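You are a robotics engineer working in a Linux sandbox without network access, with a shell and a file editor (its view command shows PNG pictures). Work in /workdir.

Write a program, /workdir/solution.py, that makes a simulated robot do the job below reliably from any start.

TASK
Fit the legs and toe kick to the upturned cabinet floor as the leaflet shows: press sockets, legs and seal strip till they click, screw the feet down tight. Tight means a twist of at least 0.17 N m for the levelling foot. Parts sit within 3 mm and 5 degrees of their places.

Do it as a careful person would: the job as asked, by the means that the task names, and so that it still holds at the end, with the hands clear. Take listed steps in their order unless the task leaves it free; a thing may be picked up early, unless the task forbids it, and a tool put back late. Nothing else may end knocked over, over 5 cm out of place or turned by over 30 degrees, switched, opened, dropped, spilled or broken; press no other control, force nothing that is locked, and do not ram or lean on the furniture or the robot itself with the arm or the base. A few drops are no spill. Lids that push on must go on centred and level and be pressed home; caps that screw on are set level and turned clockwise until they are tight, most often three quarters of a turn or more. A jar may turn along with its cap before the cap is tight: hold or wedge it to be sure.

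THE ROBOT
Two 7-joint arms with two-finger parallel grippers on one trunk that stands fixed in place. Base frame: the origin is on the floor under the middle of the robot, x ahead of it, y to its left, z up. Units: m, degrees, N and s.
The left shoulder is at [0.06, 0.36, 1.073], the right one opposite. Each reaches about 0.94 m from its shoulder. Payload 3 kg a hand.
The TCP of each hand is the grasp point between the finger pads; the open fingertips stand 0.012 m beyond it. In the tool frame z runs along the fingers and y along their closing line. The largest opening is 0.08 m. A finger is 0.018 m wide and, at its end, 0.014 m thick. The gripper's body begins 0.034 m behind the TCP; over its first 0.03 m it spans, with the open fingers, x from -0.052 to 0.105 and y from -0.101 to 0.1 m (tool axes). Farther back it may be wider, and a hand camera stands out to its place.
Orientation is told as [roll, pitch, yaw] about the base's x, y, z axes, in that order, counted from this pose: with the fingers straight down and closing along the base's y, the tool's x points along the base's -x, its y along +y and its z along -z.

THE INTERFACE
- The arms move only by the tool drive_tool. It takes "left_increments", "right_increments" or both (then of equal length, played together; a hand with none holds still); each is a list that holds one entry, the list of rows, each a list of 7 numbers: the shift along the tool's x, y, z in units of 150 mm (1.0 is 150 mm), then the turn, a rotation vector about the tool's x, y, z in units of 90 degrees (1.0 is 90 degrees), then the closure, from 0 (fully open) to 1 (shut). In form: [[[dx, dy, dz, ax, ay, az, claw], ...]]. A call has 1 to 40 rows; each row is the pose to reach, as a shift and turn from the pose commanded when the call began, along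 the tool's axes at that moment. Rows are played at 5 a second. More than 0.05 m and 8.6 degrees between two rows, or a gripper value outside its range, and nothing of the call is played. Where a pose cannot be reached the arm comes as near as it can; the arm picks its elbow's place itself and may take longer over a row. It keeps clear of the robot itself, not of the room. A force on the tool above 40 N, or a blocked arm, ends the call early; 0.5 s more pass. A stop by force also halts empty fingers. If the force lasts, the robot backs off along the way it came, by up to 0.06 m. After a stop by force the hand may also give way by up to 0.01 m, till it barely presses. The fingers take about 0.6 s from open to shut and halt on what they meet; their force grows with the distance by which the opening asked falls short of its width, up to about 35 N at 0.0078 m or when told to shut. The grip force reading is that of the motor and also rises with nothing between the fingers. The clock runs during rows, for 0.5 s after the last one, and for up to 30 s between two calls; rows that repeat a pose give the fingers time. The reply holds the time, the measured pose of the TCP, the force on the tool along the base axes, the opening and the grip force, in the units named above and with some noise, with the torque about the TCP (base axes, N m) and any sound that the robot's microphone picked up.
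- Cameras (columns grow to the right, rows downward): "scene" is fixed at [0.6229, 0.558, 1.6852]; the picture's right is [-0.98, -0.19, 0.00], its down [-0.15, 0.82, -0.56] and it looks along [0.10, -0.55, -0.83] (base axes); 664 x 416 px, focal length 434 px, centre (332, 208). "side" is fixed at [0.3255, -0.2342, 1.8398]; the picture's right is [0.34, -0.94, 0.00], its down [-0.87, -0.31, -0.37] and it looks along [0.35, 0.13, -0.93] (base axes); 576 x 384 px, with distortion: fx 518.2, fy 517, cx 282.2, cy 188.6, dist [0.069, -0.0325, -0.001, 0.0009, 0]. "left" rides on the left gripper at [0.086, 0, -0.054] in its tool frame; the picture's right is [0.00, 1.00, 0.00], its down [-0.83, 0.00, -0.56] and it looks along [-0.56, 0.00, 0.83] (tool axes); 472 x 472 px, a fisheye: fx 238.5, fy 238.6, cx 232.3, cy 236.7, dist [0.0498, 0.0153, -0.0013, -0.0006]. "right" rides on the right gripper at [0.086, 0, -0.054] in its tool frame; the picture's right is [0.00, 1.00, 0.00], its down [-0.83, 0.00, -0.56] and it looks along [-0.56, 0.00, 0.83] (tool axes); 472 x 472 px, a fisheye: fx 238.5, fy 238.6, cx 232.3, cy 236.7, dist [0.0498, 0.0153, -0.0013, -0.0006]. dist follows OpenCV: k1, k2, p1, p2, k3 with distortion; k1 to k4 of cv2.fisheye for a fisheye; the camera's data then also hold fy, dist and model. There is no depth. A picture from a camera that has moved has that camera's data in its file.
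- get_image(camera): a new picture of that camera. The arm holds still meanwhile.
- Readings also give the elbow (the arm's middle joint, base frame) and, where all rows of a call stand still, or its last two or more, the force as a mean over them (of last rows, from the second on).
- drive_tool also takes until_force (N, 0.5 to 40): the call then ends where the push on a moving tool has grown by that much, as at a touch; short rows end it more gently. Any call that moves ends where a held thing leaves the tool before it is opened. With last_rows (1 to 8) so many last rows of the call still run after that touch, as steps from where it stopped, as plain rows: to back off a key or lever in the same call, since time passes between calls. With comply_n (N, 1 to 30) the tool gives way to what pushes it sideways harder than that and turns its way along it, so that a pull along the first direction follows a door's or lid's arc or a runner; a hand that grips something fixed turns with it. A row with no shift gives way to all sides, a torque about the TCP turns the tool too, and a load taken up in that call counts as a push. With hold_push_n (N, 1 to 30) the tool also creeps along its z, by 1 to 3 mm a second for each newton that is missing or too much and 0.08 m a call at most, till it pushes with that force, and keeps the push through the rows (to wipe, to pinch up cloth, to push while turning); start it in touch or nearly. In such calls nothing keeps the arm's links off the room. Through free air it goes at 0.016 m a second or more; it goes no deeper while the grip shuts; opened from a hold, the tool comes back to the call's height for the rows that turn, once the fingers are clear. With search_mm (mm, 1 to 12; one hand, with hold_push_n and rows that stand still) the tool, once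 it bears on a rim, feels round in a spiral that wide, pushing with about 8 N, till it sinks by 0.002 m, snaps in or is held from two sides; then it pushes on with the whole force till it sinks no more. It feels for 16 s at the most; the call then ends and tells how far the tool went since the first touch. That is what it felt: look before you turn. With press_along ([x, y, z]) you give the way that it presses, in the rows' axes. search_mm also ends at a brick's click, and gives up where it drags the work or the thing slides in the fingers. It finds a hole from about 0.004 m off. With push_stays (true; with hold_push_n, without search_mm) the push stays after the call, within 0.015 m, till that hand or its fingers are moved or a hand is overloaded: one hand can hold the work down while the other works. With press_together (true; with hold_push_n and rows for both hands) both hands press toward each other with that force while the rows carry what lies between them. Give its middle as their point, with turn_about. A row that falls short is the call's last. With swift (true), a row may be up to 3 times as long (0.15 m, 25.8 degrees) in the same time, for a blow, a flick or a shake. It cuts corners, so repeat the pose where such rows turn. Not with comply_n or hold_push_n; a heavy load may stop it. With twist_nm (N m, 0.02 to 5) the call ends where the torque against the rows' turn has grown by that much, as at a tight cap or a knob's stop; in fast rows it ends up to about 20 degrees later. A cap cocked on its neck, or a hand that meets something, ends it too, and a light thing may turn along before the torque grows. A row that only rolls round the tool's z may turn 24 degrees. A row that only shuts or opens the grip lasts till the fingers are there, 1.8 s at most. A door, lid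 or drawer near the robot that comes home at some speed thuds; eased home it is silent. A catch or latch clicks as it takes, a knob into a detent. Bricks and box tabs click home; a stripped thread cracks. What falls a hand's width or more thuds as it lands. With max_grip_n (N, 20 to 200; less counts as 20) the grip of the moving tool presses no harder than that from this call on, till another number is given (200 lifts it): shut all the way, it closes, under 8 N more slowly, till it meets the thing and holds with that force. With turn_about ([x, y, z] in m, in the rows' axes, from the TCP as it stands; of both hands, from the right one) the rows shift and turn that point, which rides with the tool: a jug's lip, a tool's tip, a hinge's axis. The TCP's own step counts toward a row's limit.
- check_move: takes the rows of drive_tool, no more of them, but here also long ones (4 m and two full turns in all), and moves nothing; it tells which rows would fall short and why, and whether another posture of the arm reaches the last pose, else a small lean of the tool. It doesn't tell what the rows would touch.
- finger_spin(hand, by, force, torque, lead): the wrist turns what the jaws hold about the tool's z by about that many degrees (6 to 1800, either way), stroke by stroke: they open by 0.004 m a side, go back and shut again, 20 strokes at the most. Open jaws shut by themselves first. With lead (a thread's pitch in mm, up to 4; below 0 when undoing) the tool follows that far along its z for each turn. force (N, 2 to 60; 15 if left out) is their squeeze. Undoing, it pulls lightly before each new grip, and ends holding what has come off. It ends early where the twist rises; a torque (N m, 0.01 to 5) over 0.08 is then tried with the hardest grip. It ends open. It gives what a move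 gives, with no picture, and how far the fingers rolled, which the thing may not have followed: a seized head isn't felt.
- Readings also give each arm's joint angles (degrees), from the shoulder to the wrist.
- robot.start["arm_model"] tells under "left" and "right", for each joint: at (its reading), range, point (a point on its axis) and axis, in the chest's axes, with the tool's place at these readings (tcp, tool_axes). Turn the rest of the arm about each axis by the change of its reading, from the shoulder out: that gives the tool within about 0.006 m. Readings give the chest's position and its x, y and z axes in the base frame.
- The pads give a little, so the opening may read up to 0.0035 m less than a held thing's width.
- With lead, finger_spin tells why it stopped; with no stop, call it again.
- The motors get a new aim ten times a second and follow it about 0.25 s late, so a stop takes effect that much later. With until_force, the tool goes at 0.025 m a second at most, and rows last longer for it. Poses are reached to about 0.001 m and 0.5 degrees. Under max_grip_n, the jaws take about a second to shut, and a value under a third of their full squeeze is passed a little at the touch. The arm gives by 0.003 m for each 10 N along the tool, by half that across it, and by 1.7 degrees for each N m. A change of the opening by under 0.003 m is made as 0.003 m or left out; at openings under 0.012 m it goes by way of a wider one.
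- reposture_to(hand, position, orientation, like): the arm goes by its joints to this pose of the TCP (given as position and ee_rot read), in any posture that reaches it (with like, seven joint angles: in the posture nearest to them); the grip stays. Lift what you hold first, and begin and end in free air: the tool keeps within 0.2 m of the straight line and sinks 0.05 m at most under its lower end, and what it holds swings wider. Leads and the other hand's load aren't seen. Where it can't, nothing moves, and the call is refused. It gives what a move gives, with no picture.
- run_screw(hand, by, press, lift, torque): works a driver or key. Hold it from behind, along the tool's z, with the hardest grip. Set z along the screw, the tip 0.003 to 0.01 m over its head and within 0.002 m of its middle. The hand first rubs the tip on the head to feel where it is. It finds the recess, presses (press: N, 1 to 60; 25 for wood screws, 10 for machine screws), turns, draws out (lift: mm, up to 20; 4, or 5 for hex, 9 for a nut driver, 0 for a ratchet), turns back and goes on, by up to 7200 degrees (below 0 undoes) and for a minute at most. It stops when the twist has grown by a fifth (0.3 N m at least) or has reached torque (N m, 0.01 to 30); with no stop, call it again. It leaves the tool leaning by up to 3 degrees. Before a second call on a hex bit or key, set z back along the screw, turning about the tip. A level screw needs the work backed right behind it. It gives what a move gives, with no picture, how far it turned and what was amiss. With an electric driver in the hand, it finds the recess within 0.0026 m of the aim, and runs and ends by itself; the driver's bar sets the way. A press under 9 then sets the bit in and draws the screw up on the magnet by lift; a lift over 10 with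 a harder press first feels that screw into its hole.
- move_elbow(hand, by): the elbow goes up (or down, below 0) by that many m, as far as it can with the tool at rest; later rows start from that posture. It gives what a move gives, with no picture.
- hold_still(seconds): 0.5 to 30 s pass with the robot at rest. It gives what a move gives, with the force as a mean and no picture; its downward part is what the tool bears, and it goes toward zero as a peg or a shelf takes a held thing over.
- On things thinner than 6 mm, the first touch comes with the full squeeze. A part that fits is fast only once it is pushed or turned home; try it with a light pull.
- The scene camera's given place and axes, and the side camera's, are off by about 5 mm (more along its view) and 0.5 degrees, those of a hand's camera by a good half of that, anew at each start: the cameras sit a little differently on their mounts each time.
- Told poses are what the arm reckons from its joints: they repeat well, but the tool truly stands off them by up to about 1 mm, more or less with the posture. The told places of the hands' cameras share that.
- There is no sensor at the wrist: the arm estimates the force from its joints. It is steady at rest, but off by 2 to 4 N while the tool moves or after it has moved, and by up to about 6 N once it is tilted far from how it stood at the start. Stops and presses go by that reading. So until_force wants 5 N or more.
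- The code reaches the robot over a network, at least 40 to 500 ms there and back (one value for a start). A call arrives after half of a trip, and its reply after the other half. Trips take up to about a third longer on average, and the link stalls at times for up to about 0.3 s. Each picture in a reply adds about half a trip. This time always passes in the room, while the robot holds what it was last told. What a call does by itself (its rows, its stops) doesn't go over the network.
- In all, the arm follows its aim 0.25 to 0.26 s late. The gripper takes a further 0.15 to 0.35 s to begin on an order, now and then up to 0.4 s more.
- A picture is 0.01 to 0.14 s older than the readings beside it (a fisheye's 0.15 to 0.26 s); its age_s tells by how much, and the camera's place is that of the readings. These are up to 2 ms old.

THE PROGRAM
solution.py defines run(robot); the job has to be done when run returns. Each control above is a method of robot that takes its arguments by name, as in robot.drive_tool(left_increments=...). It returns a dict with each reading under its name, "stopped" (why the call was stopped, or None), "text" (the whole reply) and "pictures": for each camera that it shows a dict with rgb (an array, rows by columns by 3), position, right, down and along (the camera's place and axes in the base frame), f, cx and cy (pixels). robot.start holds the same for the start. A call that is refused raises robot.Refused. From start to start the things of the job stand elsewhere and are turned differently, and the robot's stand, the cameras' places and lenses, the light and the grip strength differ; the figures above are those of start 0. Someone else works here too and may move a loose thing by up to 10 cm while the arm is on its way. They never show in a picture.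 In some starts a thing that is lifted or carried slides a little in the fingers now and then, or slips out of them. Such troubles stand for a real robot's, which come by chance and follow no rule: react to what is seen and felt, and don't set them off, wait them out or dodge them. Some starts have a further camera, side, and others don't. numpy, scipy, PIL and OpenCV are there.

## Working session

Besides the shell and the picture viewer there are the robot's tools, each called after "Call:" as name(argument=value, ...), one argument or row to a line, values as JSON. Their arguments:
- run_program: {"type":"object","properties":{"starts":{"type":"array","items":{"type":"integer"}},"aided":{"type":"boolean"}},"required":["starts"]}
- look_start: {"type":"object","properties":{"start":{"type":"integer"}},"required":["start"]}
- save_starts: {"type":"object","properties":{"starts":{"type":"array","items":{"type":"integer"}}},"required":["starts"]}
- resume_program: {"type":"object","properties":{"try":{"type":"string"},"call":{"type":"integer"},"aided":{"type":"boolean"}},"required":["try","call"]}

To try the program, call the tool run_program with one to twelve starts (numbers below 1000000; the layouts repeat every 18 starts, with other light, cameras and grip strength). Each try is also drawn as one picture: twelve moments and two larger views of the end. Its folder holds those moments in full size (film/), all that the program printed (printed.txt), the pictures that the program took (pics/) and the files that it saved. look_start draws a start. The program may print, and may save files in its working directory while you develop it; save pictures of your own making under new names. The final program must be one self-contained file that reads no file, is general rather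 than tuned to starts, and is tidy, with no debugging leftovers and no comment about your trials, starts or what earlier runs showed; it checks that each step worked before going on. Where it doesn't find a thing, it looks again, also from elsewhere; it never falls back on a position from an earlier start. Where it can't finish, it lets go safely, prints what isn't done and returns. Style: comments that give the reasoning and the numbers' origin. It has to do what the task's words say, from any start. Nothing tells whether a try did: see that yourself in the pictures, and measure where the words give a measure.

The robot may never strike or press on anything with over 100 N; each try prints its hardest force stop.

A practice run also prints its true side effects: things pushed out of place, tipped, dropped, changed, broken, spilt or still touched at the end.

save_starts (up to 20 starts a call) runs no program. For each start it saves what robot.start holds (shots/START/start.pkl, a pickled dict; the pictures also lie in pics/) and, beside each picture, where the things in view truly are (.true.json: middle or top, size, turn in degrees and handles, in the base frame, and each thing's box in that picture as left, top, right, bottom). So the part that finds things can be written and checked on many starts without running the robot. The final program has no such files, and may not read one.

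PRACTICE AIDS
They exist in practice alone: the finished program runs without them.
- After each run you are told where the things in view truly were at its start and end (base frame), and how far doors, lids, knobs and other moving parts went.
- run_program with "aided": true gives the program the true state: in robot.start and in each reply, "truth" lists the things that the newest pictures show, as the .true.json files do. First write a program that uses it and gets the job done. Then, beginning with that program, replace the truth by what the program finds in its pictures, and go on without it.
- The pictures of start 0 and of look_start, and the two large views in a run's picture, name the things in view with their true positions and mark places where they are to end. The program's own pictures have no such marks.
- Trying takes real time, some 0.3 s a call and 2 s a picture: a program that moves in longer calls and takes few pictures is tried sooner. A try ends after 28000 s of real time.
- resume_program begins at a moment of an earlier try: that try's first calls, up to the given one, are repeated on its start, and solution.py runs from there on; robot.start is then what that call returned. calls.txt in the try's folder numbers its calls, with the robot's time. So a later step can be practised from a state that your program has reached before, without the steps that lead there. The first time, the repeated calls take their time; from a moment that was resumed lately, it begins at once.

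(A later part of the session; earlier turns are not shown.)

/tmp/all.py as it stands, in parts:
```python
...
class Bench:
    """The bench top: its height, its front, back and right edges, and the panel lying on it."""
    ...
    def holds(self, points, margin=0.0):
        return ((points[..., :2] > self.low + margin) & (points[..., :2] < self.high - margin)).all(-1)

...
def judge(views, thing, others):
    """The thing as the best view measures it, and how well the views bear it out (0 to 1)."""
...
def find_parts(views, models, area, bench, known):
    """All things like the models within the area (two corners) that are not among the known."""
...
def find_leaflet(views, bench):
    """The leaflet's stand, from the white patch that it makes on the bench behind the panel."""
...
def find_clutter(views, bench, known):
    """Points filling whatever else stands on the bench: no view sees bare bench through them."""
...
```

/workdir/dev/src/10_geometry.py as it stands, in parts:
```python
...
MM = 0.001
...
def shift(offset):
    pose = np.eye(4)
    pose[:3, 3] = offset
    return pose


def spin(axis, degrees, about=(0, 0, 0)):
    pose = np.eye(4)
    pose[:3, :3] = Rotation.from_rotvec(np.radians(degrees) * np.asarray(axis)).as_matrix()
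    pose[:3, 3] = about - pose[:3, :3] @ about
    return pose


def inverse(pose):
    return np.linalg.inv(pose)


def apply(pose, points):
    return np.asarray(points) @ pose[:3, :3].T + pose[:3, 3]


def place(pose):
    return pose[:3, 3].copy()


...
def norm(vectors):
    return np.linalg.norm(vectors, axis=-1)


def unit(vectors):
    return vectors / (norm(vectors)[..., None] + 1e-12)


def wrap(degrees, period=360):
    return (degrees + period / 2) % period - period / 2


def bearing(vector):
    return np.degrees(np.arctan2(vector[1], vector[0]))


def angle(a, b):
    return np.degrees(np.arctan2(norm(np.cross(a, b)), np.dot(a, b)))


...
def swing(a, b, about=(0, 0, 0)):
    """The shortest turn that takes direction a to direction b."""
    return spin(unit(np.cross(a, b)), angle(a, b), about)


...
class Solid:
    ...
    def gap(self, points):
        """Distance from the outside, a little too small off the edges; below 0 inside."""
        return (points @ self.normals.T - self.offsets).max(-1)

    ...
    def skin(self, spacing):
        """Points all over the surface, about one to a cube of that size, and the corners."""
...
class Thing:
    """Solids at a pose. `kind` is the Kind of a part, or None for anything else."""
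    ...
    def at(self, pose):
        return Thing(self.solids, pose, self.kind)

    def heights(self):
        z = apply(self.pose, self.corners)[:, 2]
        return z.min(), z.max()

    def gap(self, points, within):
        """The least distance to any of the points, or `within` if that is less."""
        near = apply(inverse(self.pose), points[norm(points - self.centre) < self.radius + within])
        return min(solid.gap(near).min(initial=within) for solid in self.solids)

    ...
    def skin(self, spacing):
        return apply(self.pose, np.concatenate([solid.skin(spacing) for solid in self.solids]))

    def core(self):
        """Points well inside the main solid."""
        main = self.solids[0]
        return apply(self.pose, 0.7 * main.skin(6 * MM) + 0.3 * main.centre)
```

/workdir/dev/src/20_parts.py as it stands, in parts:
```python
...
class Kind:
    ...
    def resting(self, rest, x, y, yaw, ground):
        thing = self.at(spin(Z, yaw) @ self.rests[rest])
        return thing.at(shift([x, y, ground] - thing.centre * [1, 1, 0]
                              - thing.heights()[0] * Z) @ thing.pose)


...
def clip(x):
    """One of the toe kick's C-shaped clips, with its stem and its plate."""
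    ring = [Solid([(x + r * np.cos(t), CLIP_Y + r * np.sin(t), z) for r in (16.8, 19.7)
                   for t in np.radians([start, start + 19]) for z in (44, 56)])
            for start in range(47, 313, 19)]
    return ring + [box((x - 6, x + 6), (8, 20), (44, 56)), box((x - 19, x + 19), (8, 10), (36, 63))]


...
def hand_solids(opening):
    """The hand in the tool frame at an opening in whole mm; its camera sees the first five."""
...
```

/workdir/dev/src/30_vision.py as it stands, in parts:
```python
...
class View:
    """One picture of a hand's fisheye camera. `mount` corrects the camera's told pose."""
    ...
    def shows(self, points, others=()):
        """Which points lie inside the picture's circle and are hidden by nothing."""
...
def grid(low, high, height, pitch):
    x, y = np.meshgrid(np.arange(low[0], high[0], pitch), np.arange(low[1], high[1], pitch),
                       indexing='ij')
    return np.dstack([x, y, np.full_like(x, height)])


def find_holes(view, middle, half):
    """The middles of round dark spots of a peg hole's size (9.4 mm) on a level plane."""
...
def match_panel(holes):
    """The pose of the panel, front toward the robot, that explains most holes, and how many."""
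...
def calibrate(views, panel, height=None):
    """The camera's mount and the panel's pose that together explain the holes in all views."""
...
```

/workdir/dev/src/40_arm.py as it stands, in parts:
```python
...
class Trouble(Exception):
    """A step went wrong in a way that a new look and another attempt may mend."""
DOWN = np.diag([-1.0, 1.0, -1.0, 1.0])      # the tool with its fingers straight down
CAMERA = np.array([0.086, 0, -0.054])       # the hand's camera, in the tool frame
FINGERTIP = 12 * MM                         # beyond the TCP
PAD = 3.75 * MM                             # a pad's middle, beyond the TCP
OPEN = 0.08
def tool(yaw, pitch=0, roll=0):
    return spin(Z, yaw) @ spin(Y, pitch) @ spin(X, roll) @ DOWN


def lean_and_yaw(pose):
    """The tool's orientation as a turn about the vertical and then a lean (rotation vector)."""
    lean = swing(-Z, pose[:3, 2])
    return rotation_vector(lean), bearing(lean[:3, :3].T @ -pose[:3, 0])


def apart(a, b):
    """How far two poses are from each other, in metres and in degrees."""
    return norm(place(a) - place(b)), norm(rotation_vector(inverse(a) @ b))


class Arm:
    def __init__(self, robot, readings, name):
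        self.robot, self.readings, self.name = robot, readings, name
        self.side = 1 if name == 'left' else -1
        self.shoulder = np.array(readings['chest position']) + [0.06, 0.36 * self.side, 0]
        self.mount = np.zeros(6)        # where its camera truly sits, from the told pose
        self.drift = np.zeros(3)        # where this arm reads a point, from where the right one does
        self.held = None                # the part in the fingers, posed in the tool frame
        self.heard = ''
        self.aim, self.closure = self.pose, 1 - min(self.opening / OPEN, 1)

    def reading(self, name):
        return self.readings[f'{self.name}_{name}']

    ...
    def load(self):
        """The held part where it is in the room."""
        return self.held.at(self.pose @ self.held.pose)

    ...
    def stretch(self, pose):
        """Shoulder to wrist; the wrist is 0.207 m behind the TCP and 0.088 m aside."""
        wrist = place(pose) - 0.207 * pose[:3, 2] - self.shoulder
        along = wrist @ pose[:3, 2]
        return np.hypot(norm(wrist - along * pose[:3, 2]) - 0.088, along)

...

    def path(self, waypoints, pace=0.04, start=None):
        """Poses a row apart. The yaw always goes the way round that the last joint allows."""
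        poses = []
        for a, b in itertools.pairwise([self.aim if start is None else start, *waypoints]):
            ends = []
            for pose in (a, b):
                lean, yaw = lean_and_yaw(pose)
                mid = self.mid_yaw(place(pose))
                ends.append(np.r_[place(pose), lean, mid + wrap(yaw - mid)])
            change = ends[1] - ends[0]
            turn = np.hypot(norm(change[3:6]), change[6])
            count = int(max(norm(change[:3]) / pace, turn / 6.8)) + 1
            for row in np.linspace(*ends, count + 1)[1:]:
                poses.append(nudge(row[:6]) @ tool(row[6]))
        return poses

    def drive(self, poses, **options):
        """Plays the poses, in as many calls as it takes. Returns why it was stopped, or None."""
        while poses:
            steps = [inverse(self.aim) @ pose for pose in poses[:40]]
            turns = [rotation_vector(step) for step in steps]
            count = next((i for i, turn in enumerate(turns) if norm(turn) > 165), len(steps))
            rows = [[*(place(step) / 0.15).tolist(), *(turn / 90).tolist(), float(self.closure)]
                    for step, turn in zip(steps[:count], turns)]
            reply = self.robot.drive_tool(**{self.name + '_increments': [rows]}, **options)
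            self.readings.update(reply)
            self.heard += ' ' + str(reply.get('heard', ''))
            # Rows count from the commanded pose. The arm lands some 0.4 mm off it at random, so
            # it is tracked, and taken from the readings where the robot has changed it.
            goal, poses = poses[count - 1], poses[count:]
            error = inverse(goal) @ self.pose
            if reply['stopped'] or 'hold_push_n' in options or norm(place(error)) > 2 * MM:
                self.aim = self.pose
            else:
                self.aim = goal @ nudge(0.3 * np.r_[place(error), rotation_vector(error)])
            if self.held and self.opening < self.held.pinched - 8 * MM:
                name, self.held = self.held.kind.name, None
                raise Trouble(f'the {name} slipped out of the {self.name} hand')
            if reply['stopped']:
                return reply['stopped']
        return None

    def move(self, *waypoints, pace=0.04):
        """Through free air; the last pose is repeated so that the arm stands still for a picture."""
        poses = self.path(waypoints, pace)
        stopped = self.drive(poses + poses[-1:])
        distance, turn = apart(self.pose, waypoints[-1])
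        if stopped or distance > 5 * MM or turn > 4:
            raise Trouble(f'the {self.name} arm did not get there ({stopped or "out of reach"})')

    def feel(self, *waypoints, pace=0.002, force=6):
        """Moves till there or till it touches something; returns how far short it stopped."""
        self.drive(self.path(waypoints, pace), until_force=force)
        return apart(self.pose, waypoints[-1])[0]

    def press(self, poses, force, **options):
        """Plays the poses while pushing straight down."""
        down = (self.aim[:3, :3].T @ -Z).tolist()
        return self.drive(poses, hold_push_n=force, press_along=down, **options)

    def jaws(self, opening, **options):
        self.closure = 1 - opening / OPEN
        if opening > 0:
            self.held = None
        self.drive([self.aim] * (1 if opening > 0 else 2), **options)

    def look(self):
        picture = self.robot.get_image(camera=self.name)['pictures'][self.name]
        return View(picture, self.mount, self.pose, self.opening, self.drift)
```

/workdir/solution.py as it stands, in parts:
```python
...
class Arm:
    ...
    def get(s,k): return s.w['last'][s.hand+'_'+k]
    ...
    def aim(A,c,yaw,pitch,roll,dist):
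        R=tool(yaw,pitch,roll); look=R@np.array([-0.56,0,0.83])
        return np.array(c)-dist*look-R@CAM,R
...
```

```bash
cd /workdir/dev; python3 - <<'EOF'
import re
p='src/40_arm.py'; s=open(p).read()
s=s.replace("""CAMERA = np.array([0.086, 0, -0.054])       # the hand's camera, in the tool frame
""","""CAMERA = np.array([0.086, 0, -0.054])       # the hand's camera, in the tool frame
SIGHT = np.array([-0.56, 0, 0.83])          # and the way it looks
""")
s=s.replace('''def lean_and_yaw(pose):''','''def aimed(point, yaw, pitch, distance):
    """The tool pose whose camera has the point in the middle of its picture, that far away."""
    pose = tool(yaw, pitch)
    return shift(point - apply(pose, CAMERA + distance * SIGHT)) @ pose


def backed(pose, distance):
    return pose @ shift(-distance * Z)


def raised(pose, height):
    return shift(height * Z) @ pose


def lean_and_yaw(pose):''')
s=s.replace("""        self.heard = ''
        self.aim""","""        self.pinch = 0.0                # the opening at which it was gripped
        self.heard = ''
        self.aim""")
s=s.replace("self.held.pinched","self.pinch")
s=s.replace('''    def path(self''','''    def within_reach(self, pose):
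        """The pose, drawn toward the shoulder as far as it must be."""
        while self.stretch(pose) > 0.69:
            pose = shift(0.005 * unit(self.shoulder - place(pose)) * [1, 1, 0]) @ pose
        return pose

    def path(self''')
s=s.replace('''    def jaws(self, opening, **options):
        self.closure = 1 - opening / OPEN
        if opening > 0:
            self.held = None
        self.drive([self.aim] * (1 if opening > 0 else 2), **options)
''','''    def open(self, opening):
        self.held, self.closure = None, 1 - opening / OPEN
        self.drive([self.aim])

    def grip(self, held, width, force=200):
        """Shuts the jaws on a part. The pads give, so the opening reads up to 3.5 mm too little."""
        self.closure = 1
        self.drive([self.aim] * 2, max_grip_n=force)
        if not -4 * MM < self.opening - width < 2.5 * MM:
            raise Trouble(f'the {self.name} hand did not get hold of the {held.kind.name}')
        self.held, self.pinch = held, self.opening
''')
open(p,'w').write(s)

p='src/10_geometry.py'; s=open(p).read()
s=s.replace("Rotation.from_rotvec(np.radians(degrees) * np.asarray(axis)).as_matrix()","cv2.Rodrigues(np.radians(degrees) * np.asarray(axis, float))[0]")
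s=s.replace('''    return np.degrees(np.arctan2(norm(np.cross(a, b)), np.dot(a, b)))''','''    return np.degrees(np.arccos(np.clip(unit(a) @ unit(b), -1, 1)))''')
open(p,'w').write(s)
EOF
cat > src/50_world.py <<'EOF'


# ---------------------------------------------------------------------------------------------
# What stands where, and which hand poses that leaves free. Costs count in degrees of tilt.
# ---------------------------------------------------------------------------------------------
HOVER = 0.06            # a hand comes to a part from this far back along its fingers
PLAY = 14 * MM          # the jaws open this much wider than the part
LEAST_ROOM = 3 * MM
STEEPEST_PUSH = 27      # the arm gives unevenly, so a more tilted hand would push sideways


@dataclasses.dataclass(eq=False)
class Grasp:
    arm: Arm
    thing: Thing
    held: Thing         # the same in the tool frame
    width: float
    cost: float

    @property
    def pose(self):
        return self.thing.pose @ inverse(self.held.pose)

    @property
    def opening(self):
        return min(self.width + PLAY, OPEN)


def is_upright(thing):
    return thing.pose[2, 2] > 0.95


def hand(pose, opening):
    return Thing(hand_solids(round(opening / MM)), pose)


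def from_above(kind, yaw, pitch):
    """The part in the tool frame, gripped at its handle by a hand that is turned so."""
    return kind.at(inverse(shift(kind.handle * MM * Z) @ tool(yaw, pitch) @ shift(-PAD * Z)))


def grasps(arm, thing):
    """The ways within the arm's reach to take a resting part."""
    kind, axis = thing.kind, thing.pose[:3, 2]
    handle, width = apply(thing.pose, kind.handle * MM * Z), kind.width * MM
    heading = bearing(thing.pose[:, 0])
    # Each option: the pads' middle, the tool's yaws and rolls, the width, and a cost.
    if kind in (BOARD, STRIP):
        options = [(handle, (heading, heading + 180), (0,), width, 0)]
    elif abs(axis[2]) > 0.95:
        options = [(handle, heading + np.arange(0, 360, 15), (0,), width, 0)]
    else:
        across = bearing(axis) + np.array([0, 180])
        options = [(handle, across, (0,), width, 0)]
        if kind is LEG:     # near its plain end, which leaves room for the other hand; or endwise
            options = [(apply(thing.pose, 16 * MM * Z), across, (0, -10, 10), width, 0),
                       (thing.centre, across, (0, -10, 10), width, 10),
                       (thing.centre, across + 90, (0,), 74 * MM, 45)]
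    # The fingertips must stay off the ground, and off a socket's plate.
    floor = thing.heights()[0] + (20 * MM if kind is SOCKET and is_upright(thing) else 2 * MM)
    for point, yaws, rolls, width, cost in options:
        tips = [(x, y * (min(width + PLAY, OPEN) / 2 + 14 * MM), FINGERTIP)
                for x in (-9 * MM, 9 * MM) for y in (-1, 1)]
        for yaw, roll, pitch in itertools.product(yaws, rolls, range(-45, 46, 5)):
            pose = shift(point) @ tool(yaw, pitch, roll) @ shift(-PAD * Z)
            lift = max(floor - apply(pose, tips)[:, 2].min(), 0)
            pose = raised(pose, lift)
            strain = arm.strain(pose)
            if lift < 6 * MM and strain < np.inf:
                yield Grasp(arm, thing, thing.at(inverse(pose) @ thing.pose), width,
                            cost + abs(pitch) + 2 * abs(roll) + strain + lift / MM)


class World:
    def __init__(self, bench, leaflet):
        self.bench, self.leaflet = bench, leaflet
        self.clutter = np.empty((0, 3))
        self.loose = []
        self.fitted = {}        # (kind, station): the part, posed in the panel's frame

    @property
    def panel(self):
        return self.bench.panel

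    def assembly(self, keys=None):
        return [part.at(self.panel @ part.pose) for key, part in self.fitted.items()
                if keys is None or key in keys]

    def fixtures(self):
        return [Thing(PANEL, self.panel), self.leaflet] + self.assembly()

    def lacking(self, kind):
        """How many parts of the kind are neither fitted nor known to lie somewhere."""
        return kind.count - [t.kind for t in self.loose + list(self.fitted.values())].count(kind)

    def seat(self, kind, station):
        """Where the part belongs. Toe kick and strip have no station."""
        if station is not None:
            return self.panel @ shift(STATIONS[station] + kind.seat * MM * Z)
        in_front = STATIONS[2:].mean(0) - CLIP_Y * MM * X
        return self.panel @ shift(in_front + kind.seat * MM * Z) @ spin(Z, -90)

    def review(self, views):
        """Measures anew the loose parts that the views show well; forgets those that are gone."""
        for thing in list(self.loose):
            others = [other for other in self.loose + self.fixtures() if other is not thing]
            clear = [view for view in views if norm(view.eye - thing.centre) < 0.33
                     and view.shows(thing.core(), others).mean() > 0.7]
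            if clear:
                measured, support = judge(clear, thing, others)
                thing.pose = measured.pose
                if support < 0.5:
                    self.loose.remove(thing)

    def cloud(self, without=None):
        """Points on everything that a hand could meet. The panel's lie 3 mm low, so that a part
        or a fingertip may come down on it."""
        parts = [thing for thing in self.loose + self.assembly() if thing is not without]
        return np.concatenate([self.clutter, self.leaflet.skin(8 * MM),
                               Thing(PANEL + CORNER_BLOCKS, raised(self.panel, -3 * MM)).skin(8 * MM)]
                              + [thing.skin(5 * MM) for thing in parts])

    def room(self, poses, opening, cloud, held=None, enough=0.012, least=LEAST_ROOM):
        """The least distance of the hand, and of what it holds, from anything, up to `enough`."""
        solids = hand_solids(round(opening / MM))
        whole, body = Thing(solids, np.eye(4)), Thing(solids[4:], np.eye(4))
        for pose in poses:
            corners = apply(pose, body.corners)
            # One wall stands at the bench's back edge, another 0.1 m beyond its right edge.
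            enough = min(enough, corners[:, 2].min() - self.bench.height - 5 * MM,
                         self.bench.high[0] - corners[:, 0].max(),
                         corners[:, 1].min() - self.bench.low[1] + 0.1)
            enough = whole.at(pose).gap(cloud, enough)
            if held:
                enough = held.at(pose @ held.pose).gap(cloud, enough)
            if enough < least:
                break
        return enough

    def crowding(self, pose, opening, cloud):
        """A cost for coming to the pose along the fingers and leaving upward; infinite if blocked."""
        way = [backed(pose, d) for d in (0, 0.015, 0.035, HOVER)] + [raised(pose, h) for h in (0.025, 0.05)]
        room = self.room(way, opening, cloud)
        return np.inf if room < LEAST_ROOM else 3 * (0.012 - room) / MM

    def hindrance(self, grasp, cloud):
        """The same for a grasp, whose hand must also clear the part itself."""
        if hand(grasp.pose, grasp.opening).gap(grasp.thing.skin(3 * MM), 0.01) < 0.5 * MM:
            return np.inf
        return self.crowding(grasp.pose, grasp.opening, cloud)

    def seating(self, arm, held, station, cloud=None):
        """The cost and the tool's pose for fitting the held part, and for a foot the degrees that
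        it can be turned from there. Without a cloud, a quick lower bound that ignores obstacles."""
        kind, seat = held.kind, self.seat(held.kind, station)
        tilt = angle(held.pose[:3, 2], -Z)
        if tilt > (STEEPEST_PUSH if kind is not FOOT else 37):
            return np.inf, None, 0
        if cloud is None and not kind.period:
            return tilt, None, 0
        options = []
        for turn in range(0, -360, -(kind.period or 15)):       # clockwise
            pose = seat @ spin(Z, turn) @ inverse(held.pose)
            cost = tilt + arm.strain(pose) + arm.strain(raised(pose, 0.05))
            if cloud is not None and cost < np.inf:
                cost += self.crowding(pose, kind.width * MM + PLAY, cloud)
            options.append((cost, pose, 0))
        if kind is FOOT:
            free = [cost < np.inf for cost, _, _ in options] * 2 + [False]
            spans = [15 * (min(free.index(False, i) - i, 19) - 1) for i in range(len(options))]
            options = [(tilt + cost / 5 + 2000 / span if span >= 30 else np.inf, pose, span)
                       for (cost, pose, _), span in zip(options, spans)]
        return min(options, key=lambda option: option[0])

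    def passing(self, giver, taker, held, station, cloud):
        """The cost of handing the part over in the air, the giver's pose, and the taker's grasp."""
        kind, opening = held.kind, held.kind.width * MM + PLAY
        givers = hand(np.eye(4), opening).skin(6 * MM)
        # The taker's jaws close the same way as the giver's, or across them.
        yaws = bearing(held.pose[1, :3]) + np.arange(0, 360, 90)
        best = np.inf, None, None
        for pitch, yaw in itertools.product(sorted(range(-25, 26, 5), key=abs), yaws):
            taken = from_above(kind, yaw, pitch)
            relative = held.pose @ inverse(taken.pose)
            if abs(pitch) > best[0] or min(hand(backed(relative, d), opening).gap(givers, 0.01)
                                           for d in (0, 0.03, HOVER)) < 5 * MM:
                continue
            # The hands meet from left and right, leaning alike.
            across, up = unit(Z - relative[:3, 2]) * -giver.side, unit(-Z - relative[:3, 2])
            frame = np.eye(4)
            frame[:3, :3] = [np.cross(across, up), across, up]
            for height in (0.13, 0.155, 0.18):
                meeting = place(self.panel) + [0, 0.06 * giver.side, height]
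                pose = shift(meeting - apply(frame, held.centre)) @ frame
                takes = [backed(pose @ relative, d) for d in (0, HOVER)]
                cost = giver.strain(pose) + taker.strain(takes[0])
                if cost < best[0] and self.room([pose, backed(pose, HOVER), *takes], opening, cloud) > 0.01:
                    cost += self.seating(taker, taken, station, cloud)[0]
                    if cost < best[0]:
                        best = cost, pose, Grasp(taker, held.at(pose @ held.pose), taken, kind.width * MM, 0)
                    break
        return best

    def spots(self, kind, near):
        """Flat, roomy places to lay a part on, the nearest to a point first."""
        radius = 0.045
        points = grid(self.bench.low, self.bench.high, self.bench.height, 0.02).reshape(-1, 3)
        points = points[self.bench.holds(points, radius + 0.02)]
        on_panel = self.bench.on_panel(points, -radius)
        on_panel &= norm(points[:, None, :2] - apply(self.panel, STATIONS)[:, :2]).min(1) > 0.065
        points[on_panel, 2] = self.panel[2, 3]
        points = points[(on_panel & (kind is SOCKET)) | ~self.bench.on_panel(points, radius + 0.02)]
        cloud = self.cloud()
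        standing = cloud[~self.bench.on_panel(cloud, 0.02) | (cloud[:, 2] > self.panel[2, 3])]
        room = cKDTree(standing[:, :2]).query(points[:, :2])[0]
        cost = norm((points - near)[:, :2]) + 3 * np.maximum(0.08 - room, 0)
        return [points[i] for i in np.argsort(cost) if room[i] > radius + 0.01]

    def layings(self, arm, held, spot, cloud):
        """Tool poses that set the held part down at the spot in its usual way, easiest first."""
        rest = held.kind.resting(0, spot[0], spot[1], 0, spot[2]).pose
        if held.kind is LEG:        # rolled about its axis till the fingers point down most
            rest = rest @ spin(Z, bearing(-rest[2, :3]) - bearing(held.pose[2, :3]))
        poses = [spin(Z, yaw, spot) @ rest @ inverse(held.pose) for yaw in range(0, 360, 15)]
        for pose in sorted(poses, key=arm.strain):
            if (pose[2, 2] < -0.6 and arm.strain(pose) < np.inf
                    and self.crowding(pose, min(arm.opening + PLAY, OPEN), cloud) < np.inf):
                yield pose
EOF
cat > src/60_job.py <<'EOF'


# ---------------------------------------------------------------------------------------------
# The job.
# ---------------------------------------------------------------------------------------------
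class Unfinished(Exception):
    """The job cannot go on."""


def aligned(thing, seat):
    """The least motion that takes the part to the seat, given its symmetry."""
    motion = shift(place(seat) - place(thing.pose)) @ swing(thing.pose[:3, 2], seat[:3, 2], place(thing.pose))
    if thing.kind.period:
        off = bearing((inverse(seat) @ motion @ thing.pose)[:, 0])
        motion = spin(seat[:3, 2], -wrap(off, thing.kind.period), place(seat)) @ motion
    return motion


class Job:
    def __init__(self, robot):
        readings = dict(robot.start)
        self.arms = self.left, self.right = [Arm(robot, readings, name) for name in ('left', 'right')]
        self.world = None
        self.last_seen = np.zeros(3)        # where a part was last handled

    def partner(self, arm):
        return self.right if arm is self.left else self.left

    # ----- Getting about

    def route(self, arm, goal):
        """Up, across and down, as low as leaves 20 mm of room: what slips then falls least."""
        if self.world is None:
            return arm.move(goal)
        cloud, start = self.world.cloud(), arm.aim
        opening = arm.opening if arm.held else max(arm.opening, (1 - arm.closure) * OPEN)
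        lowest = min(start[2, 3], goal[2, 3])
        for height, inward in itertools.product(np.arange(lowest, 1.15, 0.015), (0, 0.06, 0.12)):
            ends = [raised(pose, max(height - pose[2, 3], 0)) for pose in (start, goal)]
            half = arm.path(ends[1:], start=ends[0])
            way = [ends[0], shift(-inward * X) @ half[len(half) // 2], ends[1]]
            across = arm.path(way, pace=0.02, start=ends[0])
            # Even unseen, no small part stands higher than 45 mm.
            under = min((arm.held.at(pose @ arm.held.pose) if arm.held else hand(pose, opening)).heights()[0]
                        for pose in across)
            if (under > self.world.bench.height + 0.05 and max(map(arm.stretch, across)) < 0.712
                    and self.world.room(across, opening, cloud, arm.held, 0.02, 0.02) >= 0.02):
                return arm.move(*(pose for pose in way if apart(pose, start)[0] > MM), goal)
        raise Trouble(f'no free way for the {arm.name} arm')

    def park(self, arm):
        home = shift([0.47, 0.42 * arm.side, 1.03]) @ tool(0)
        if apart(arm.pose, home)[0] > 0.01:
            self.route(arm, home)

    def travel(self, arm, goal):
        self.park(self.partner(arm))
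        self.route(arm, goal)

    def look_from(self, arm, pose):
        self.travel(arm, arm.within_reach(pose))
        return arm.look()

    # ----- Finding things

    def find_panel(self):
        """The panel's rough pose from its 16 peg holes, whose spacing also tells its height."""
        for x, y in ((0.51, -0.15), (0.58, 0.0), (0.58, -0.3), (0.45, -0.05)):
            view = self.look_from(self.right, shift([x, y, 1.08]) @ tool(0))
            for below in (0.34, 0.38, 0.30, 0.42, 0.26):
                middle = np.array([x + 0.17, y, 1.08 - below])
                panel, count = match_panel(find_holes(view, middle, 0.3))
                if count >= 13:
                    return panel
        raise Unfinished('the cabinet floor was not found')

    def calibrate_hand(self, arm, rough):
        """Finds how the camera sits on this hand, and returns the panel's pose as it sees it."""
        views = []
        for ahead, aside, yaw, pitch, distance in (
                (-0.01, -0.07, 0, 10, 0.26), (-0.01, 0.07, 0, 10, 0.26), (-0.01, 0.03, 50, 10, 0.22),
                (0.04, 0.03, -10, 0, 0.20), (-0.03, 0.02, -70, 10, 0.22), (-0.01, 0.03, -150, 15, 0.24)):
            point = apply(rough, [ahead, aside * arm.side, 0])
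            views.append(self.look_from(arm, aimed(point, yaw * arm.side, pitch, distance)))
        found = calibrate(views, rough)
        if found:
            # Pictures leave 2 mm of doubt between the camera's height and the panel's: feel it.
            touch = shift(apply(found[1], [-0.08, 0.02 * arm.side, FINGERTIP])) @ tool(-45 * arm.side)
            arm.closure = 1
            arm.move(raised(touch, 0.05), raised(touch, 0.012))
            touched = arm.feel(raised(touch, -0.012), force=5) > 3 * MM
            found = touched and calibrate(views, found[1], arm.pose[2, 3] - FINGERTIP)
            arm.move(raised(touch, 0.02))
            arm.closure = 0
            arm.move(raised(touch, 0.2))
        if not found:
            raise Trouble(f'the {arm.name} camera could not be set up on the peg holes')
        arm.mount, panel = found
        return panel

    def survey(self, arm, panel, second=False):
        """Three views of the bench on this arm's side of the panel; or three from other places."""
        stands = (((-0.10, 0.24, 20, 15), (0.10, 0.40, -30, 5), (0.0, 0.44, -110, 10)) if second else
                  ((-0.03, 0.31, 0, 10), (0.13, 0.31, 0, 0), (0.07, 0.36, -75, 10)))
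        return [self.look_from(arm, shift(place(panel) + [ahead, aside * arm.side, 0.25])
                               @ tool(yaw * arm.side, pitch))
                for ahead, aside, yaw, pitch in stands]

    def collect(self, views, side):
        """Adds the lacking parts that the views show on that side of the panel."""
        world, bench = self.world, self.world.bench
        span = sorted(world.panel[1, 3] + side * np.array([0.1, 0.6]))
        area = np.array([[bench.low[0], max(span[0], bench.low[1] - 0.02)], [bench.high[0], span[1]]])
        models = [kind.resting(0, 0, 0, 0, bench.height) for kind in KINDS if world.lacking(kind)]
        return find_parts(views, models, area, bench, world.loose + world.fixtures())

    def adopt(self, found):
        for thing in sorted(found, key=lambda thing: -thing.support):
            if self.world.lacking(thing.kind) and thing.gap(self.world.clutter, 1) > 0:
                self.world.loose.append(thing)

    def set_up(self):
        panel = self.calibrate_hand(self.right, self.find_panel())
        views = {self.right: self.survey(self.right, panel)}
        self.left.drift = place(self.calibrate_hand(self.left, panel)) - place(panel)
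        views[self.left] = self.survey(self.left, panel)
        every = views[self.left] + views[self.right]
        bench = Bench(panel, every)
        self.world = World(bench, find_leaflet(every, bench))
        self.adopt([thing for arm in self.arms for thing in self.collect(views[arm], arm.side)])
        self.world.clutter = find_clutter(every, bench, self.world.loose + self.world.fixtures())

    def search(self):
        """Looks over the bench again, first where a part was last handled, till nothing lacks."""
        nearest = sorted(self.arms, key=lambda arm: norm(arm.shoulder - self.last_seen))
        for second, arm in itertools.product((False, True), nearest):
            if any(map(self.world.lacking, KINDS)):
                views = self.survey(arm, self.world.panel, second)
                self.world.review(views)
                self.adopt(self.collect(views, arm.side))

    # ----- Choosing how

    def onward(self, arm, held, station, cloud):
        """The cost of getting a held part to its seat without laying it down."""
        if angle(held.pose[:3, 2], -Z) < 40:
            return self.world.seating(arm, held, station, cloud)[0]
        return 10 + self.world.passing(arm, self.partner(arm), held, station, cloud)[0]

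    def choose_grasp(self, things, station, relay=90):
        """The cheapest way to take one of the things. Laying it down on the way costs `relay`."""
        world, options, known, best = self.world, [], {}, None
        for thing, arm in itertools.product(things, self.arms):
            cloud = world.cloud(without=thing)
            for grasp in grasps(arm, thing):
                least = world.seating(arm, grasp.held, station)[0] if is_upright(thing) else 10
                options.append((grasp.cost + min(least, relay), grasp, cloud))
        for least, grasp, cloud in sorted(options, key=lambda option: option[0]):
            if least >= (best.cost if best else np.inf):
                break
            grasp.cost += world.hindrance(grasp, cloud)
            if grasp.cost < np.inf:
                # Grasps that hold the part alike, but for its symmetry, go on alike.
                pose, period = grasp.held.pose, grasp.thing.kind.period
                key = (grasp.arm, *pose[:3, 2].round(2), *place(pose).round(3),
                       period and round(bearing(pose[1, :3])) % period)
                if key not in known:
                    known[key] = self.onward(grasp.arm, grasp.held, station, cloud)
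                grasp.cost += min(known[key], relay)
                if grasp.cost < (best.cost if best else np.inf):
                    best = grasp
        return best

    # ----- Handling

    def check_hold(self, arm, view=None):
        """Measures how the part sits in the fingers: it can slide between the pads and swivel."""
        view, best = view or arm.look(), None
        for down, aside, swivel in itertools.product((0, 6, 12), (0, 6, -6), (0, 10, -10)):
            guess = arm.held.at(arm.pose @ shift([aside * MM, 0, down * MM]) @ spin(Y, swivel) @ arm.held.pose)
            fit = Fit([view], [guess], [3 * MM, 0.7 * MM, 3 * MM, 1, 4, 2], arm.pose)
            if best is None or fit.support > best[0]:
                best = fit.support, fit.motion @ guess.pose
            if best[0] > 0.7:
                break
        if best[0] > 0.45:
            arm.held = arm.held.at(inverse(arm.pose) @ best[1])

    def close_in(self, grasp):
        """From the hover pose to the part, and grips it."""
        arm = grasp.arm
        if arm.feel(grasp.pose, pace=0.005, force=7) > 2 * MM:
            raise Trouble(f'the {arm.name} hand met something on its way to the {grasp.thing.kind.name}')
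        arm.grip(grasp.held, grasp.width)

    def take(self, grasp):
        arm, thing, world = grasp.arm, grasp.thing, self.world
        self.last_seen = thing.centre
        arm.closure = 1 - grasp.opening / OPEN
        # A long part is looked at from higher up, so that an end of it shows.
        self.travel(arm, backed(grasp.pose, HOVER if thing.radius < 0.1 else 0.13))
        view = arm.look()
        others = [other for other in world.loose + world.fixtures() if other is not thing]
        measured, support = judge([view], thing, others)
        world.review([view])
        if support < 0.55:
            world.loose = [other for other in world.loose if other is not thing]
            raise Trouble(f'the {thing.kind.name} is not where it was')
        thing.pose = measured.pose
        if world.hindrance(grasp, world.cloud(without=thing)) == np.inf:
            raise Trouble(f'there is less room round the {thing.kind.name} than it seemed')
        arm.move(backed(grasp.pose, 0.045))
        world.loose = [other for other in world.loose if other is not thing]
        self.close_in(grasp)
        arm.move(raised(arm.aim, 0.035), pace=0.015)
        self.check_hold(arm)

    def let_go(self, arm):
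        arm.open(min(arm.opening + PLAY, OPEN))
        arm.move(backed(arm.aim, HOVER), pace=0.02)

    def hand_over(self, giver, pose, grasp):
        taker = grasp.arm
        self.travel(giver, pose)
        self.check_hold(giver)
        giver.move(pose @ aligned(giver.held, inverse(pose) @ grasp.thing.pose))
        taker.closure = 1 - grasp.opening / OPEN
        self.route(taker, backed(grasp.pose, 0.11))
        taker.move(backed(grasp.pose, 0.05))
        fit = Fit([taker.look()], [grasp.thing], [3 * MM] * 3 + [2] * 3, shift(grasp.thing.centre),
                  [hand(giver.pose, giver.opening)])
        if fit.support < 0.5:
            raise Trouble(f'the {grasp.thing.kind.name} is not where the {taker.name} hand expects it')
        grasp.thing.pose = fit.motion @ grasp.thing.pose
        taker.move(backed(grasp.pose, 0.04))
        self.close_in(grasp)
        self.let_go(giver)
        self.park(giver)
        self.check_hold(taker)

    def lay_down(self, arm, station):
        """Sets the held part down where it can be taken on from better."""
        world, held = self.world, arm.held
        cloud = world.cloud()
        near = place(world.seat(held.kind, station)) if held.kind is not LEG else arm.load.centre
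        ways = (pose for spot in world.spots(held.kind, near)[:60]
                for pose in itertools.islice(world.layings(arm, held, spot, cloud), 0, None, 3))
        pose = next((pose for pose in itertools.islice(ways, 30)
                     if self.choose_grasp([held.at(pose @ held.pose)], station, relay=np.inf)), None)
        if pose is None:
            raise Trouble(f'no place to lay the {held.kind.name} down')
        self.travel(arm, raised(pose, 0.03))
        self.last_seen = place(pose)
        arm.feel(raised(pose, -3 * MM), force=5)
        self.let_go(arm)
        world.loose.append(held.at(pose @ held.pose))

    # ----- Fitting

    def sight_seat(self, view, kind, station, hidden_by):
        """The part's seat as this picture shows it. The same picture shows the held part, so the
        errors of arm and camera drop out."""
        world = self.world
        holes = [Thing(HOLE, world.panel @ shift(hole)) for number, hole in enumerate(HOLES)
                 if (SOCKET, number // 4) not in world.fitted]
        seat = world.seat(kind, station)
        fit = Fit([view], holes + world.assembly(), [2 * MM, 2 * MM, 0.5 * MM, 0, 0, 0.5],
                  shift(place(seat)), hidden_by + world.loose, windows=(3, 2, 1.2, 0.8))
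        if fit.support < 0.4:
            raise Trouble('the cabinet floor is not where it was')
        return fit.motion @ seat

    def set_on(self, arm, station, pose):
        """Lines the part up over its seat and lowers it till it bears. Returns the seated pose."""
        kind = arm.held.kind
        above = (kind.entry + 12) * MM
        self.travel(arm, raised(pose, above))
        for _ in range(4):
            view = arm.look()
            self.check_hold(arm, view)
            pose = aligned(arm.load, self.sight_seat(view, kind, station, [arm.load])) @ arm.pose
            distance, turn = apart(arm.pose, raised(pose, above))
            if distance < 2.5 * MM and turn < 1.5:
                break
            arm.move(raised(pose, above))
        arm.heard = ''
        arm.feel(raised(pose, above - 8 * MM), raised(pose, -MM))
        if arm.pose[2, 3] - pose[2, 3] > (kind.entry - 1.2) * MM and kind is not STRIP:
            arm.press([arm.aim] * 10, 10, search_mm=4)
        return pose

    def press_home(self, arm, pose):
        if 'snap' not in arm.heard:
            arm.press([arm.aim] * 10, 30)
        for depth in (11, 13, 15):
            if 'snap' not in arm.heard:
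                arm.drive(arm.path([raised(arm.aim, -depth * MM)], pace=0.002))
        if 'snap' not in arm.heard:
            raise Trouble(f'the {arm.held.kind.name} did not click')

    def screw_down(self, arm, station, pose, span):
        world, seat = self.world, pose @ arm.held.pose
        axis, cloud = place(seat), world.cloud()
        best = min((from_above(FOOT, 0, pitch) for pitch in range(-30, 31, 5)),
                   key=lambda held: world.seating(arm, held, station, cloud)[0])
        _, start, full_span = world.seating(arm, best, station, cloud)
        start = shift(axis - place(world.seat(FOOT, station))) @ start
        turned = 0
        while turned < 1800:
            for done in range(0, span, 90):
                level = raised(pose, arm.pose[2, 3] - pose[2, 3])
                turns = np.linspace(done, min(done + 90, span), (min(90, span - done) + 7) // 8 + 1)[1:]
                stopped = arm.press([spin(Z, -turn, axis) @ level for turn in turns], 5, twist_nm=0.5)
                proud = arm.pose[2, 3] - pose[2, 3]
                turned += turns[-1] - done
                if stopped and proud < 2 * MM:
                    arm.drive([spin(Z, -turn, axis) @ arm.aim for turn in (3, 6, 9, 12, 12, 12)])
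                    twist = arm.reading('wrist_torque')[2]
                    held = arm.held
                    arm.open(FOOT.width * MM + PLAY)
                    if twist - arm.reading('wrist_torque')[2] > 0.3:
                        return
                    arm.grip(held, FOOT.width * MM, force=20)
                if stopped:
                    break
            arm.open(FOOT.width * MM + PLAY)
            back = (bearing(inverse(start)[:3, :3].T @ X) - bearing(arm.aim[:3, 0])) % 360
            pose, span, level = start, full_span, raised(start, proud)
            ways = [spin(Z, -turn, axis) @ level for turn in np.arange(0, span + 1, 7.5)]
            nearest = int(np.argmin([apart(way, arm.aim)[1] for way in ways]))
            arm.move(*ways[nearest::-1])
            arm.grip(best, FOOT.width * MM, force=20)
        raise Trouble('the foot does not get tight')

    def check_fitted(self, arm, kind, station):
        """Looks at the part once the hand has let go of it."""
        world = self.world
        view = arm.look()
        part = kind.at(world.seat(kind, station))
        seat = self.sight_seat(view, kind, station, [part])
        part = kind.at(seat)
        fit = Fit([view], [part], [0.5 * MM, 0.5 * MM, 3 * MM, 1, 1, 1 if kind.period else 0], seat, world.assembly())
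        if fit.support < 0.5 or abs(fit.step[2]) > 2.5 * MM:
            print(f'The {kind.name} does not sit right.')
        world.fitted[kind, station] = kind.at(inverse(world.panel) @ world.seat(kind, station))

    def install(self, arm, station, pose, span):
        kind = arm.held.kind
        self.last_seen = place(pose)
        pose = self.set_on(arm, station, pose)
        if kind is FOOT:
            self.screw_down(arm, station, pose, span)
        elif kind is BOARD:
            if arm.pose[2, 3] - pose[2, 3] > 2 * MM:
                raise Trouble('the toe kick does not slide down the legs')
        else:
            self.press_home(arm, pose)
        self.let_go(arm)
        self.check_fitted(arm, kind, station)

    def advance(self, kind, station):
        """Does the next step toward having a part of that kind fitted at the station."""
        world = self.world
        arm = next((arm for arm in self.arms if arm.held), None)
        if arm is None:
            self.search()
            grasp = self.choose_grasp([thing for thing in world.loose if thing.kind is kind], station)
            if grasp is None:
                raise Unfinished(f'no {kind.name} is in reach')
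            return self.take(grasp)
        cloud = world.cloud()
        cost, pose, span = world.seating(arm, arm.held, station, cloud)
        if cost < np.inf:
            return self.install(arm, station, pose, span)
        if angle(arm.held.pose[:3, 2], -Z) > 40:
            cost, pose, grasp = world.passing(arm, self.partner(arm), arm.held, station, cloud)
            if cost < np.inf:
                return self.hand_over(arm, pose, grasp)
        return self.lay_down(arm, station)

    def back_off(self):
        for arm in self.arms:
            if arm.held:
                arm.move(raised(arm.aim, 0.04))
            elif arm.pose[2, 3] < 1.0:
                arm.open(max(arm.opening, 0.05))
                arm.move(backed(arm.aim, 0.04))

    def work(self):
        self.set_up()
        for kind, station in STEPS:
            for _ in range(14):
                try:
                    self.advance(kind, station)
                except Trouble as trouble:
                    print(f'Trouble: {trouble}.')
                    self.back_off()
                if (kind, station) in self.world.fitted:
                    break
            else:
                raise Unfinished(f'the {kind.name} could not be fitted')


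# The far stations come first, so that a leaning hand never has to reach over a taller part.
STEPS = [(kind, station) for kind in KINDS for station in (range(4) if kind.count > 1 else [None])]


def run(robot):
    job = Job(robot)
    try:
        job.work()
    except Unfinished as reason:
        print(f'Stopped: {reason}.')
    for arm in job.arms:
        job.park(arm)
EOF
cat > debug.py <<'EOF'


# ======================= development only =======================
import pickle, time, traceback, sys, os
np.set_printoptions(precision=2, suppress=True, linewidth=200)
_LOG = open('log.txt', 'w', buffering=1); _S = {'call': 0, 'pic': 0, 'job': None, 'truth': None, 't': 0, 'depth': 0}
def log(*a): print(f"[{_S['call']:4d} {_S['t']:6.1f}]", *a, file=_LOG)
_print = print
def print(*a, **k):
    _print(*a, **k)
    if 'file' not in k: log('PRINT', *a)
def _pp(T): 
    l, y = lean_and_yaw(T); return f"{place(T)*1000} lean {l[:2]} yaw {y:.1f}"
class _Robot:
    def __init__(s, r): s.r = r; s.start = r.start
    def __getattr__(s, name):
        def f(**k):
            r = getattr(s.r, name)(**k); _S['call'] += 1; _S['t'] = r.get('time_s', _S['t'])
            if r.get('truth'): _S['truth'] = r['truth']
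            h = 'left' if 'left_increments' in k or k.get('hand') == 'left' else 'right'
            if name != 'get_image' and h + '_position' in r:
                n = len(k[h + '_increments'][0]) if h + '_increments' in k else 0
                o = {a: b for a, b in k.items() if 'increments' not in a and a != 'press_along'}
                extra = {a: b for a, b in r.items() if not a.startswith(('left', 'right', 'chest', 'time', 'text', 'stopped', 'pictures', 'truth'))}
                log('    .', h[0], name if name != 'drive_tool' else n, o or '', np.array(r[h + '_position']) * 1000, r[h + '_ee_rot'], 'F', r[h + '_force'], 'T', r[h + '_wrist_torque'], 'o', r[h + '_opening'], r[h + '_finger_force'], 'J', np.array(r[h + '_joint angles']).round().astype(int), extra or '', ('STOP ' + r['stopped'][:110]) if r['stopped'] else '')
            return r
        return f
_look = Arm.look
def _newlook(self):
    picture = self.robot.get_image(camera=self.name)['pictures'][self.name]
    v = View(picture, self.mount, self.pose, self.opening, self.drift); v.n = _S['pic']; _S['pic'] += 1
    w = _S['job'].world
    th = lambda t: (t.kind.name, t.pose)
    pickle.dump(dict(pic={k: x for k, x in picture.items()}, mount=self.mount, pose=self.pose, opening=self.opening, drift=self.drift, truth=_S['truth'], held=self.held and th(self.held), name=self.name, call=_S['call'],
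                     loose=w and [th(t) for t in w.loose], fitted=w and [th(t) for t in w.assembly()], panel=w and w.panel), open(f'v{v.n:03d}.pkl', 'wb'))
    log('  look', v.n, self.name); return v
Arm.look = _newlook
_fit = Fit.__init__
def _newfit(self, views, things, doubt, axes, *a, **k):
    _fit(self, views, things, doubt, axes, *a, **k)
    who = sys._getframe(1).f_code.co_name
    if who not in ('fit_resting', 'find_leaflet'):
        log('  fit', who, [v.n for v in views], len(things), 'step', self.step * [1e3, 1e3, 1e3, 1, 1, 1], 'spread', self.spread * [1e3, 1e3, 1e3, 1, 1, 1], f'seen {self.seen:.2f} sup {self.support:.2f}')
Fit.__init__ = _newfit
def _short(x):
    if isinstance(x, Arm): return x.name
    if isinstance(x, Kind): return x.name
    if isinstance(x, Grasp): return f'Grasp({x.arm.name} {x.thing.kind.name} {x.thing.centre*1000} {_pp(x.pose)} cost {x.cost:.0f})'
    if isinstance(x, np.ndarray) and x.shape == (4, 4): return _pp(x)
    if isinstance(x, (int, float, str, type(None))): return str(x)
    if isinstance(x, Thing): return f'{x.kind and x.kind.name}@{x.centre*1000}'
    return type(x).__name__
def _trace(cls, name, after=None):
    f = getattr(cls, name)
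    def g(self, *a, **k):
        t = time.process_time(); log('>', name, *map(_short, a))
        r = f(self, *a, **k); dt = time.process_time() - t
        if r is not None or after or dt > 3: log('<', name, _short(r), f'{dt:.1f}s', after(self, *a) if after else '')
        return r
    setattr(cls, name, g)
def _dump(job, *a):
    w = job.world
    pickle.dump(dict(low=w.bench.low, high=w.bench.high, panel=w.panel, leaflet=w.leaflet.pose, clutter=w.clutter, loose=[(t.kind.name, t.pose) for t in w.loose], mounts=[a.mount for a in job.arms], drift=job.left.drift), open('world.pkl', 'wb'))
    return f'panel {place(w.panel)*1000} {bearing(w.panel[:,0]):.2f} drift {job.left.drift*1000} bench {w.bench.low} {w.bench.high} clutter {len(w.clutter)} ' + ' | '.join(f'{_short(t)} {getattr(t,"support",0):.2f}' for t in w.loose)
for _n in TRACE: 
    if hasattr(Job, _n): _trace(Job, _n, {'set_up': _dump, 'check_hold': lambda j, arm, *a: f'{place(arm.held.pose)*1000} axis {arm.held.pose[:3,2]}', 'set_on': lambda j, arm, *a: f'z {arm.pose[2,3]*1000:.1f}'}.get(_n))
_init = Job.__init__
def _newinit(self, robot): _S['job'] = self; _init(self, robot)
Job.__init__ = _newinit
_run = run
def run(robot):
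    t = time.process_time()
    try: _run(_Robot(robot))
    except Exception:
        log(traceback.format_exc()); _print(traceback.format_exc()[-600:])
    log('END cpu', time.process_time() - t)
EOF
cat > build.sh <<'EOF'
#!/bin/bash
cd /workdir/dev
if [ "$1" = final ]; then cat src/*.py > ../solution.py
else (cat src/*.py; echo; echo "TRACE='set_up survey choose_grasp take hand_over lay_down install set_on check_hold check_fitted screw_down press_home back_off right_up'.split()"; cat debug.py; [ -n "$1" ] && cat "$1") > ../solution.py; fi
python3 -m py_compile ../solution.py && wc -l ../solution.py
EOF
chmod +x build.sh; ./build.sh
```

```text
1567 ../solution.py
```

Call:
run_program(
  starts=[0],
  aided=true,
)

```text
start 0: the program ran to its end; ended at 714 s after 399 calls; force stops 0; side effects: none; picture: runs/018_start0/film.png
truly, at the start (base frame, m): toe kick board middle [0.692, -0.389, 0.76], turned 180.0 degrees; leg socket middle [0.612, 0.118, 0.74], turned 137.0 degrees; leg socket middle [0.781, 0.343, 0.74], turned -28.0 degrees; leg socket middle [0.708, 0.124, 0.74], turned 65.0 degrees; leg socket middle [0.925, 0.328, 0.74], turned -129.0 degrees; cabinet leg middle [0.706, 0.285, 0.736], turned -97.0 degrees; cabinet leg middle [0.811, 0.249, 0.736], turned 162.0 degrees; cabinet leg middle [0.917, 0.25, 0.736], turned 176.0 degrees; cabinet leg middle [0.606, 0.234, 0.736], turned 99.0 degrees; levelling foot middle [0.583, -0.266, 0.736], turned -176.0 degrees; levelling foot middle [0.652, -0.294, 0.736], turned -93.0 degrees; levelling foot middle [0.784, -0.295, 0.736], turned 34.0 degrees; levelling foot middle [0.891, -0.347, 0.736], turned -23.0 degrees; floor seal strip middle [0.7, -0.488, 0.73],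 turned 171.0 degrees; cabinet floor panel middle [0.688, -0.085, 0.729], turned -90.0 degrees
truly, at the end (base frame, m): toe kick board middle [0.692, -0.389, 0.76], turned 180.0 degrees; leg socket middle [0.774, 0.009, 0.748], turned 180.0 degrees; leg socket middle [0.781, 0.343, 0.74], turned -28.0 degrees; leg socket middle [0.708, 0.124, 0.74], turned 65.0 degrees; leg socket middle [0.925, 0.328, 0.74], turned -129.0 degrees; cabinet leg middle [0.706, 0.285, 0.736], turned -97.0 degrees; cabinet leg middle [0.811, 0.249, 0.736], turned 162.0 degrees; cabinet leg middle [0.917, 0.25, 0.736], turned 176.0 degrees; cabinet leg middle [0.606, 0.234, 0.736], turned 99.0 degrees; levelling foot middle [0.583, -0.266, 0.736], turned -176.0 degrees; levelling foot middle [0.652, -0.294, 0.736], turned -93.0 degrees; levelling foot middle [0.784, -0.295, 0.736], turned 34.0 degrees; levelling foot middle [0.891, -0.347, 0.736], turned -23.0 degrees; floor seal strip middle [0.7, -0.488, 0.73], turned 171.0 degrees; door plank middle [0.655, 0.428, 0.732], turned 0.0 degrees; door plank middle [0.655, 0.503, 0.732], turned 0.0 degrees
Trouble: the left arm did not get there (out of reach).
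Trouble: no free way for the right arm.
Trouble: no free way for the right arm.
Trouble: no free way for the right arm.
Trouble: no free way for the right arm.
Trouble: no free way for the right arm.
Trouble: no free way for the right arm.
Trouble: no free way for the right arm.
Trouble: no free way for the right arm.
Trouble: no free way for the right arm.
Trouble: no free way for the right arm.
Trouble: no free way for the right arm.
Trouble: no free way for the right arm.
Stopped: the socket could not be fitted.
```

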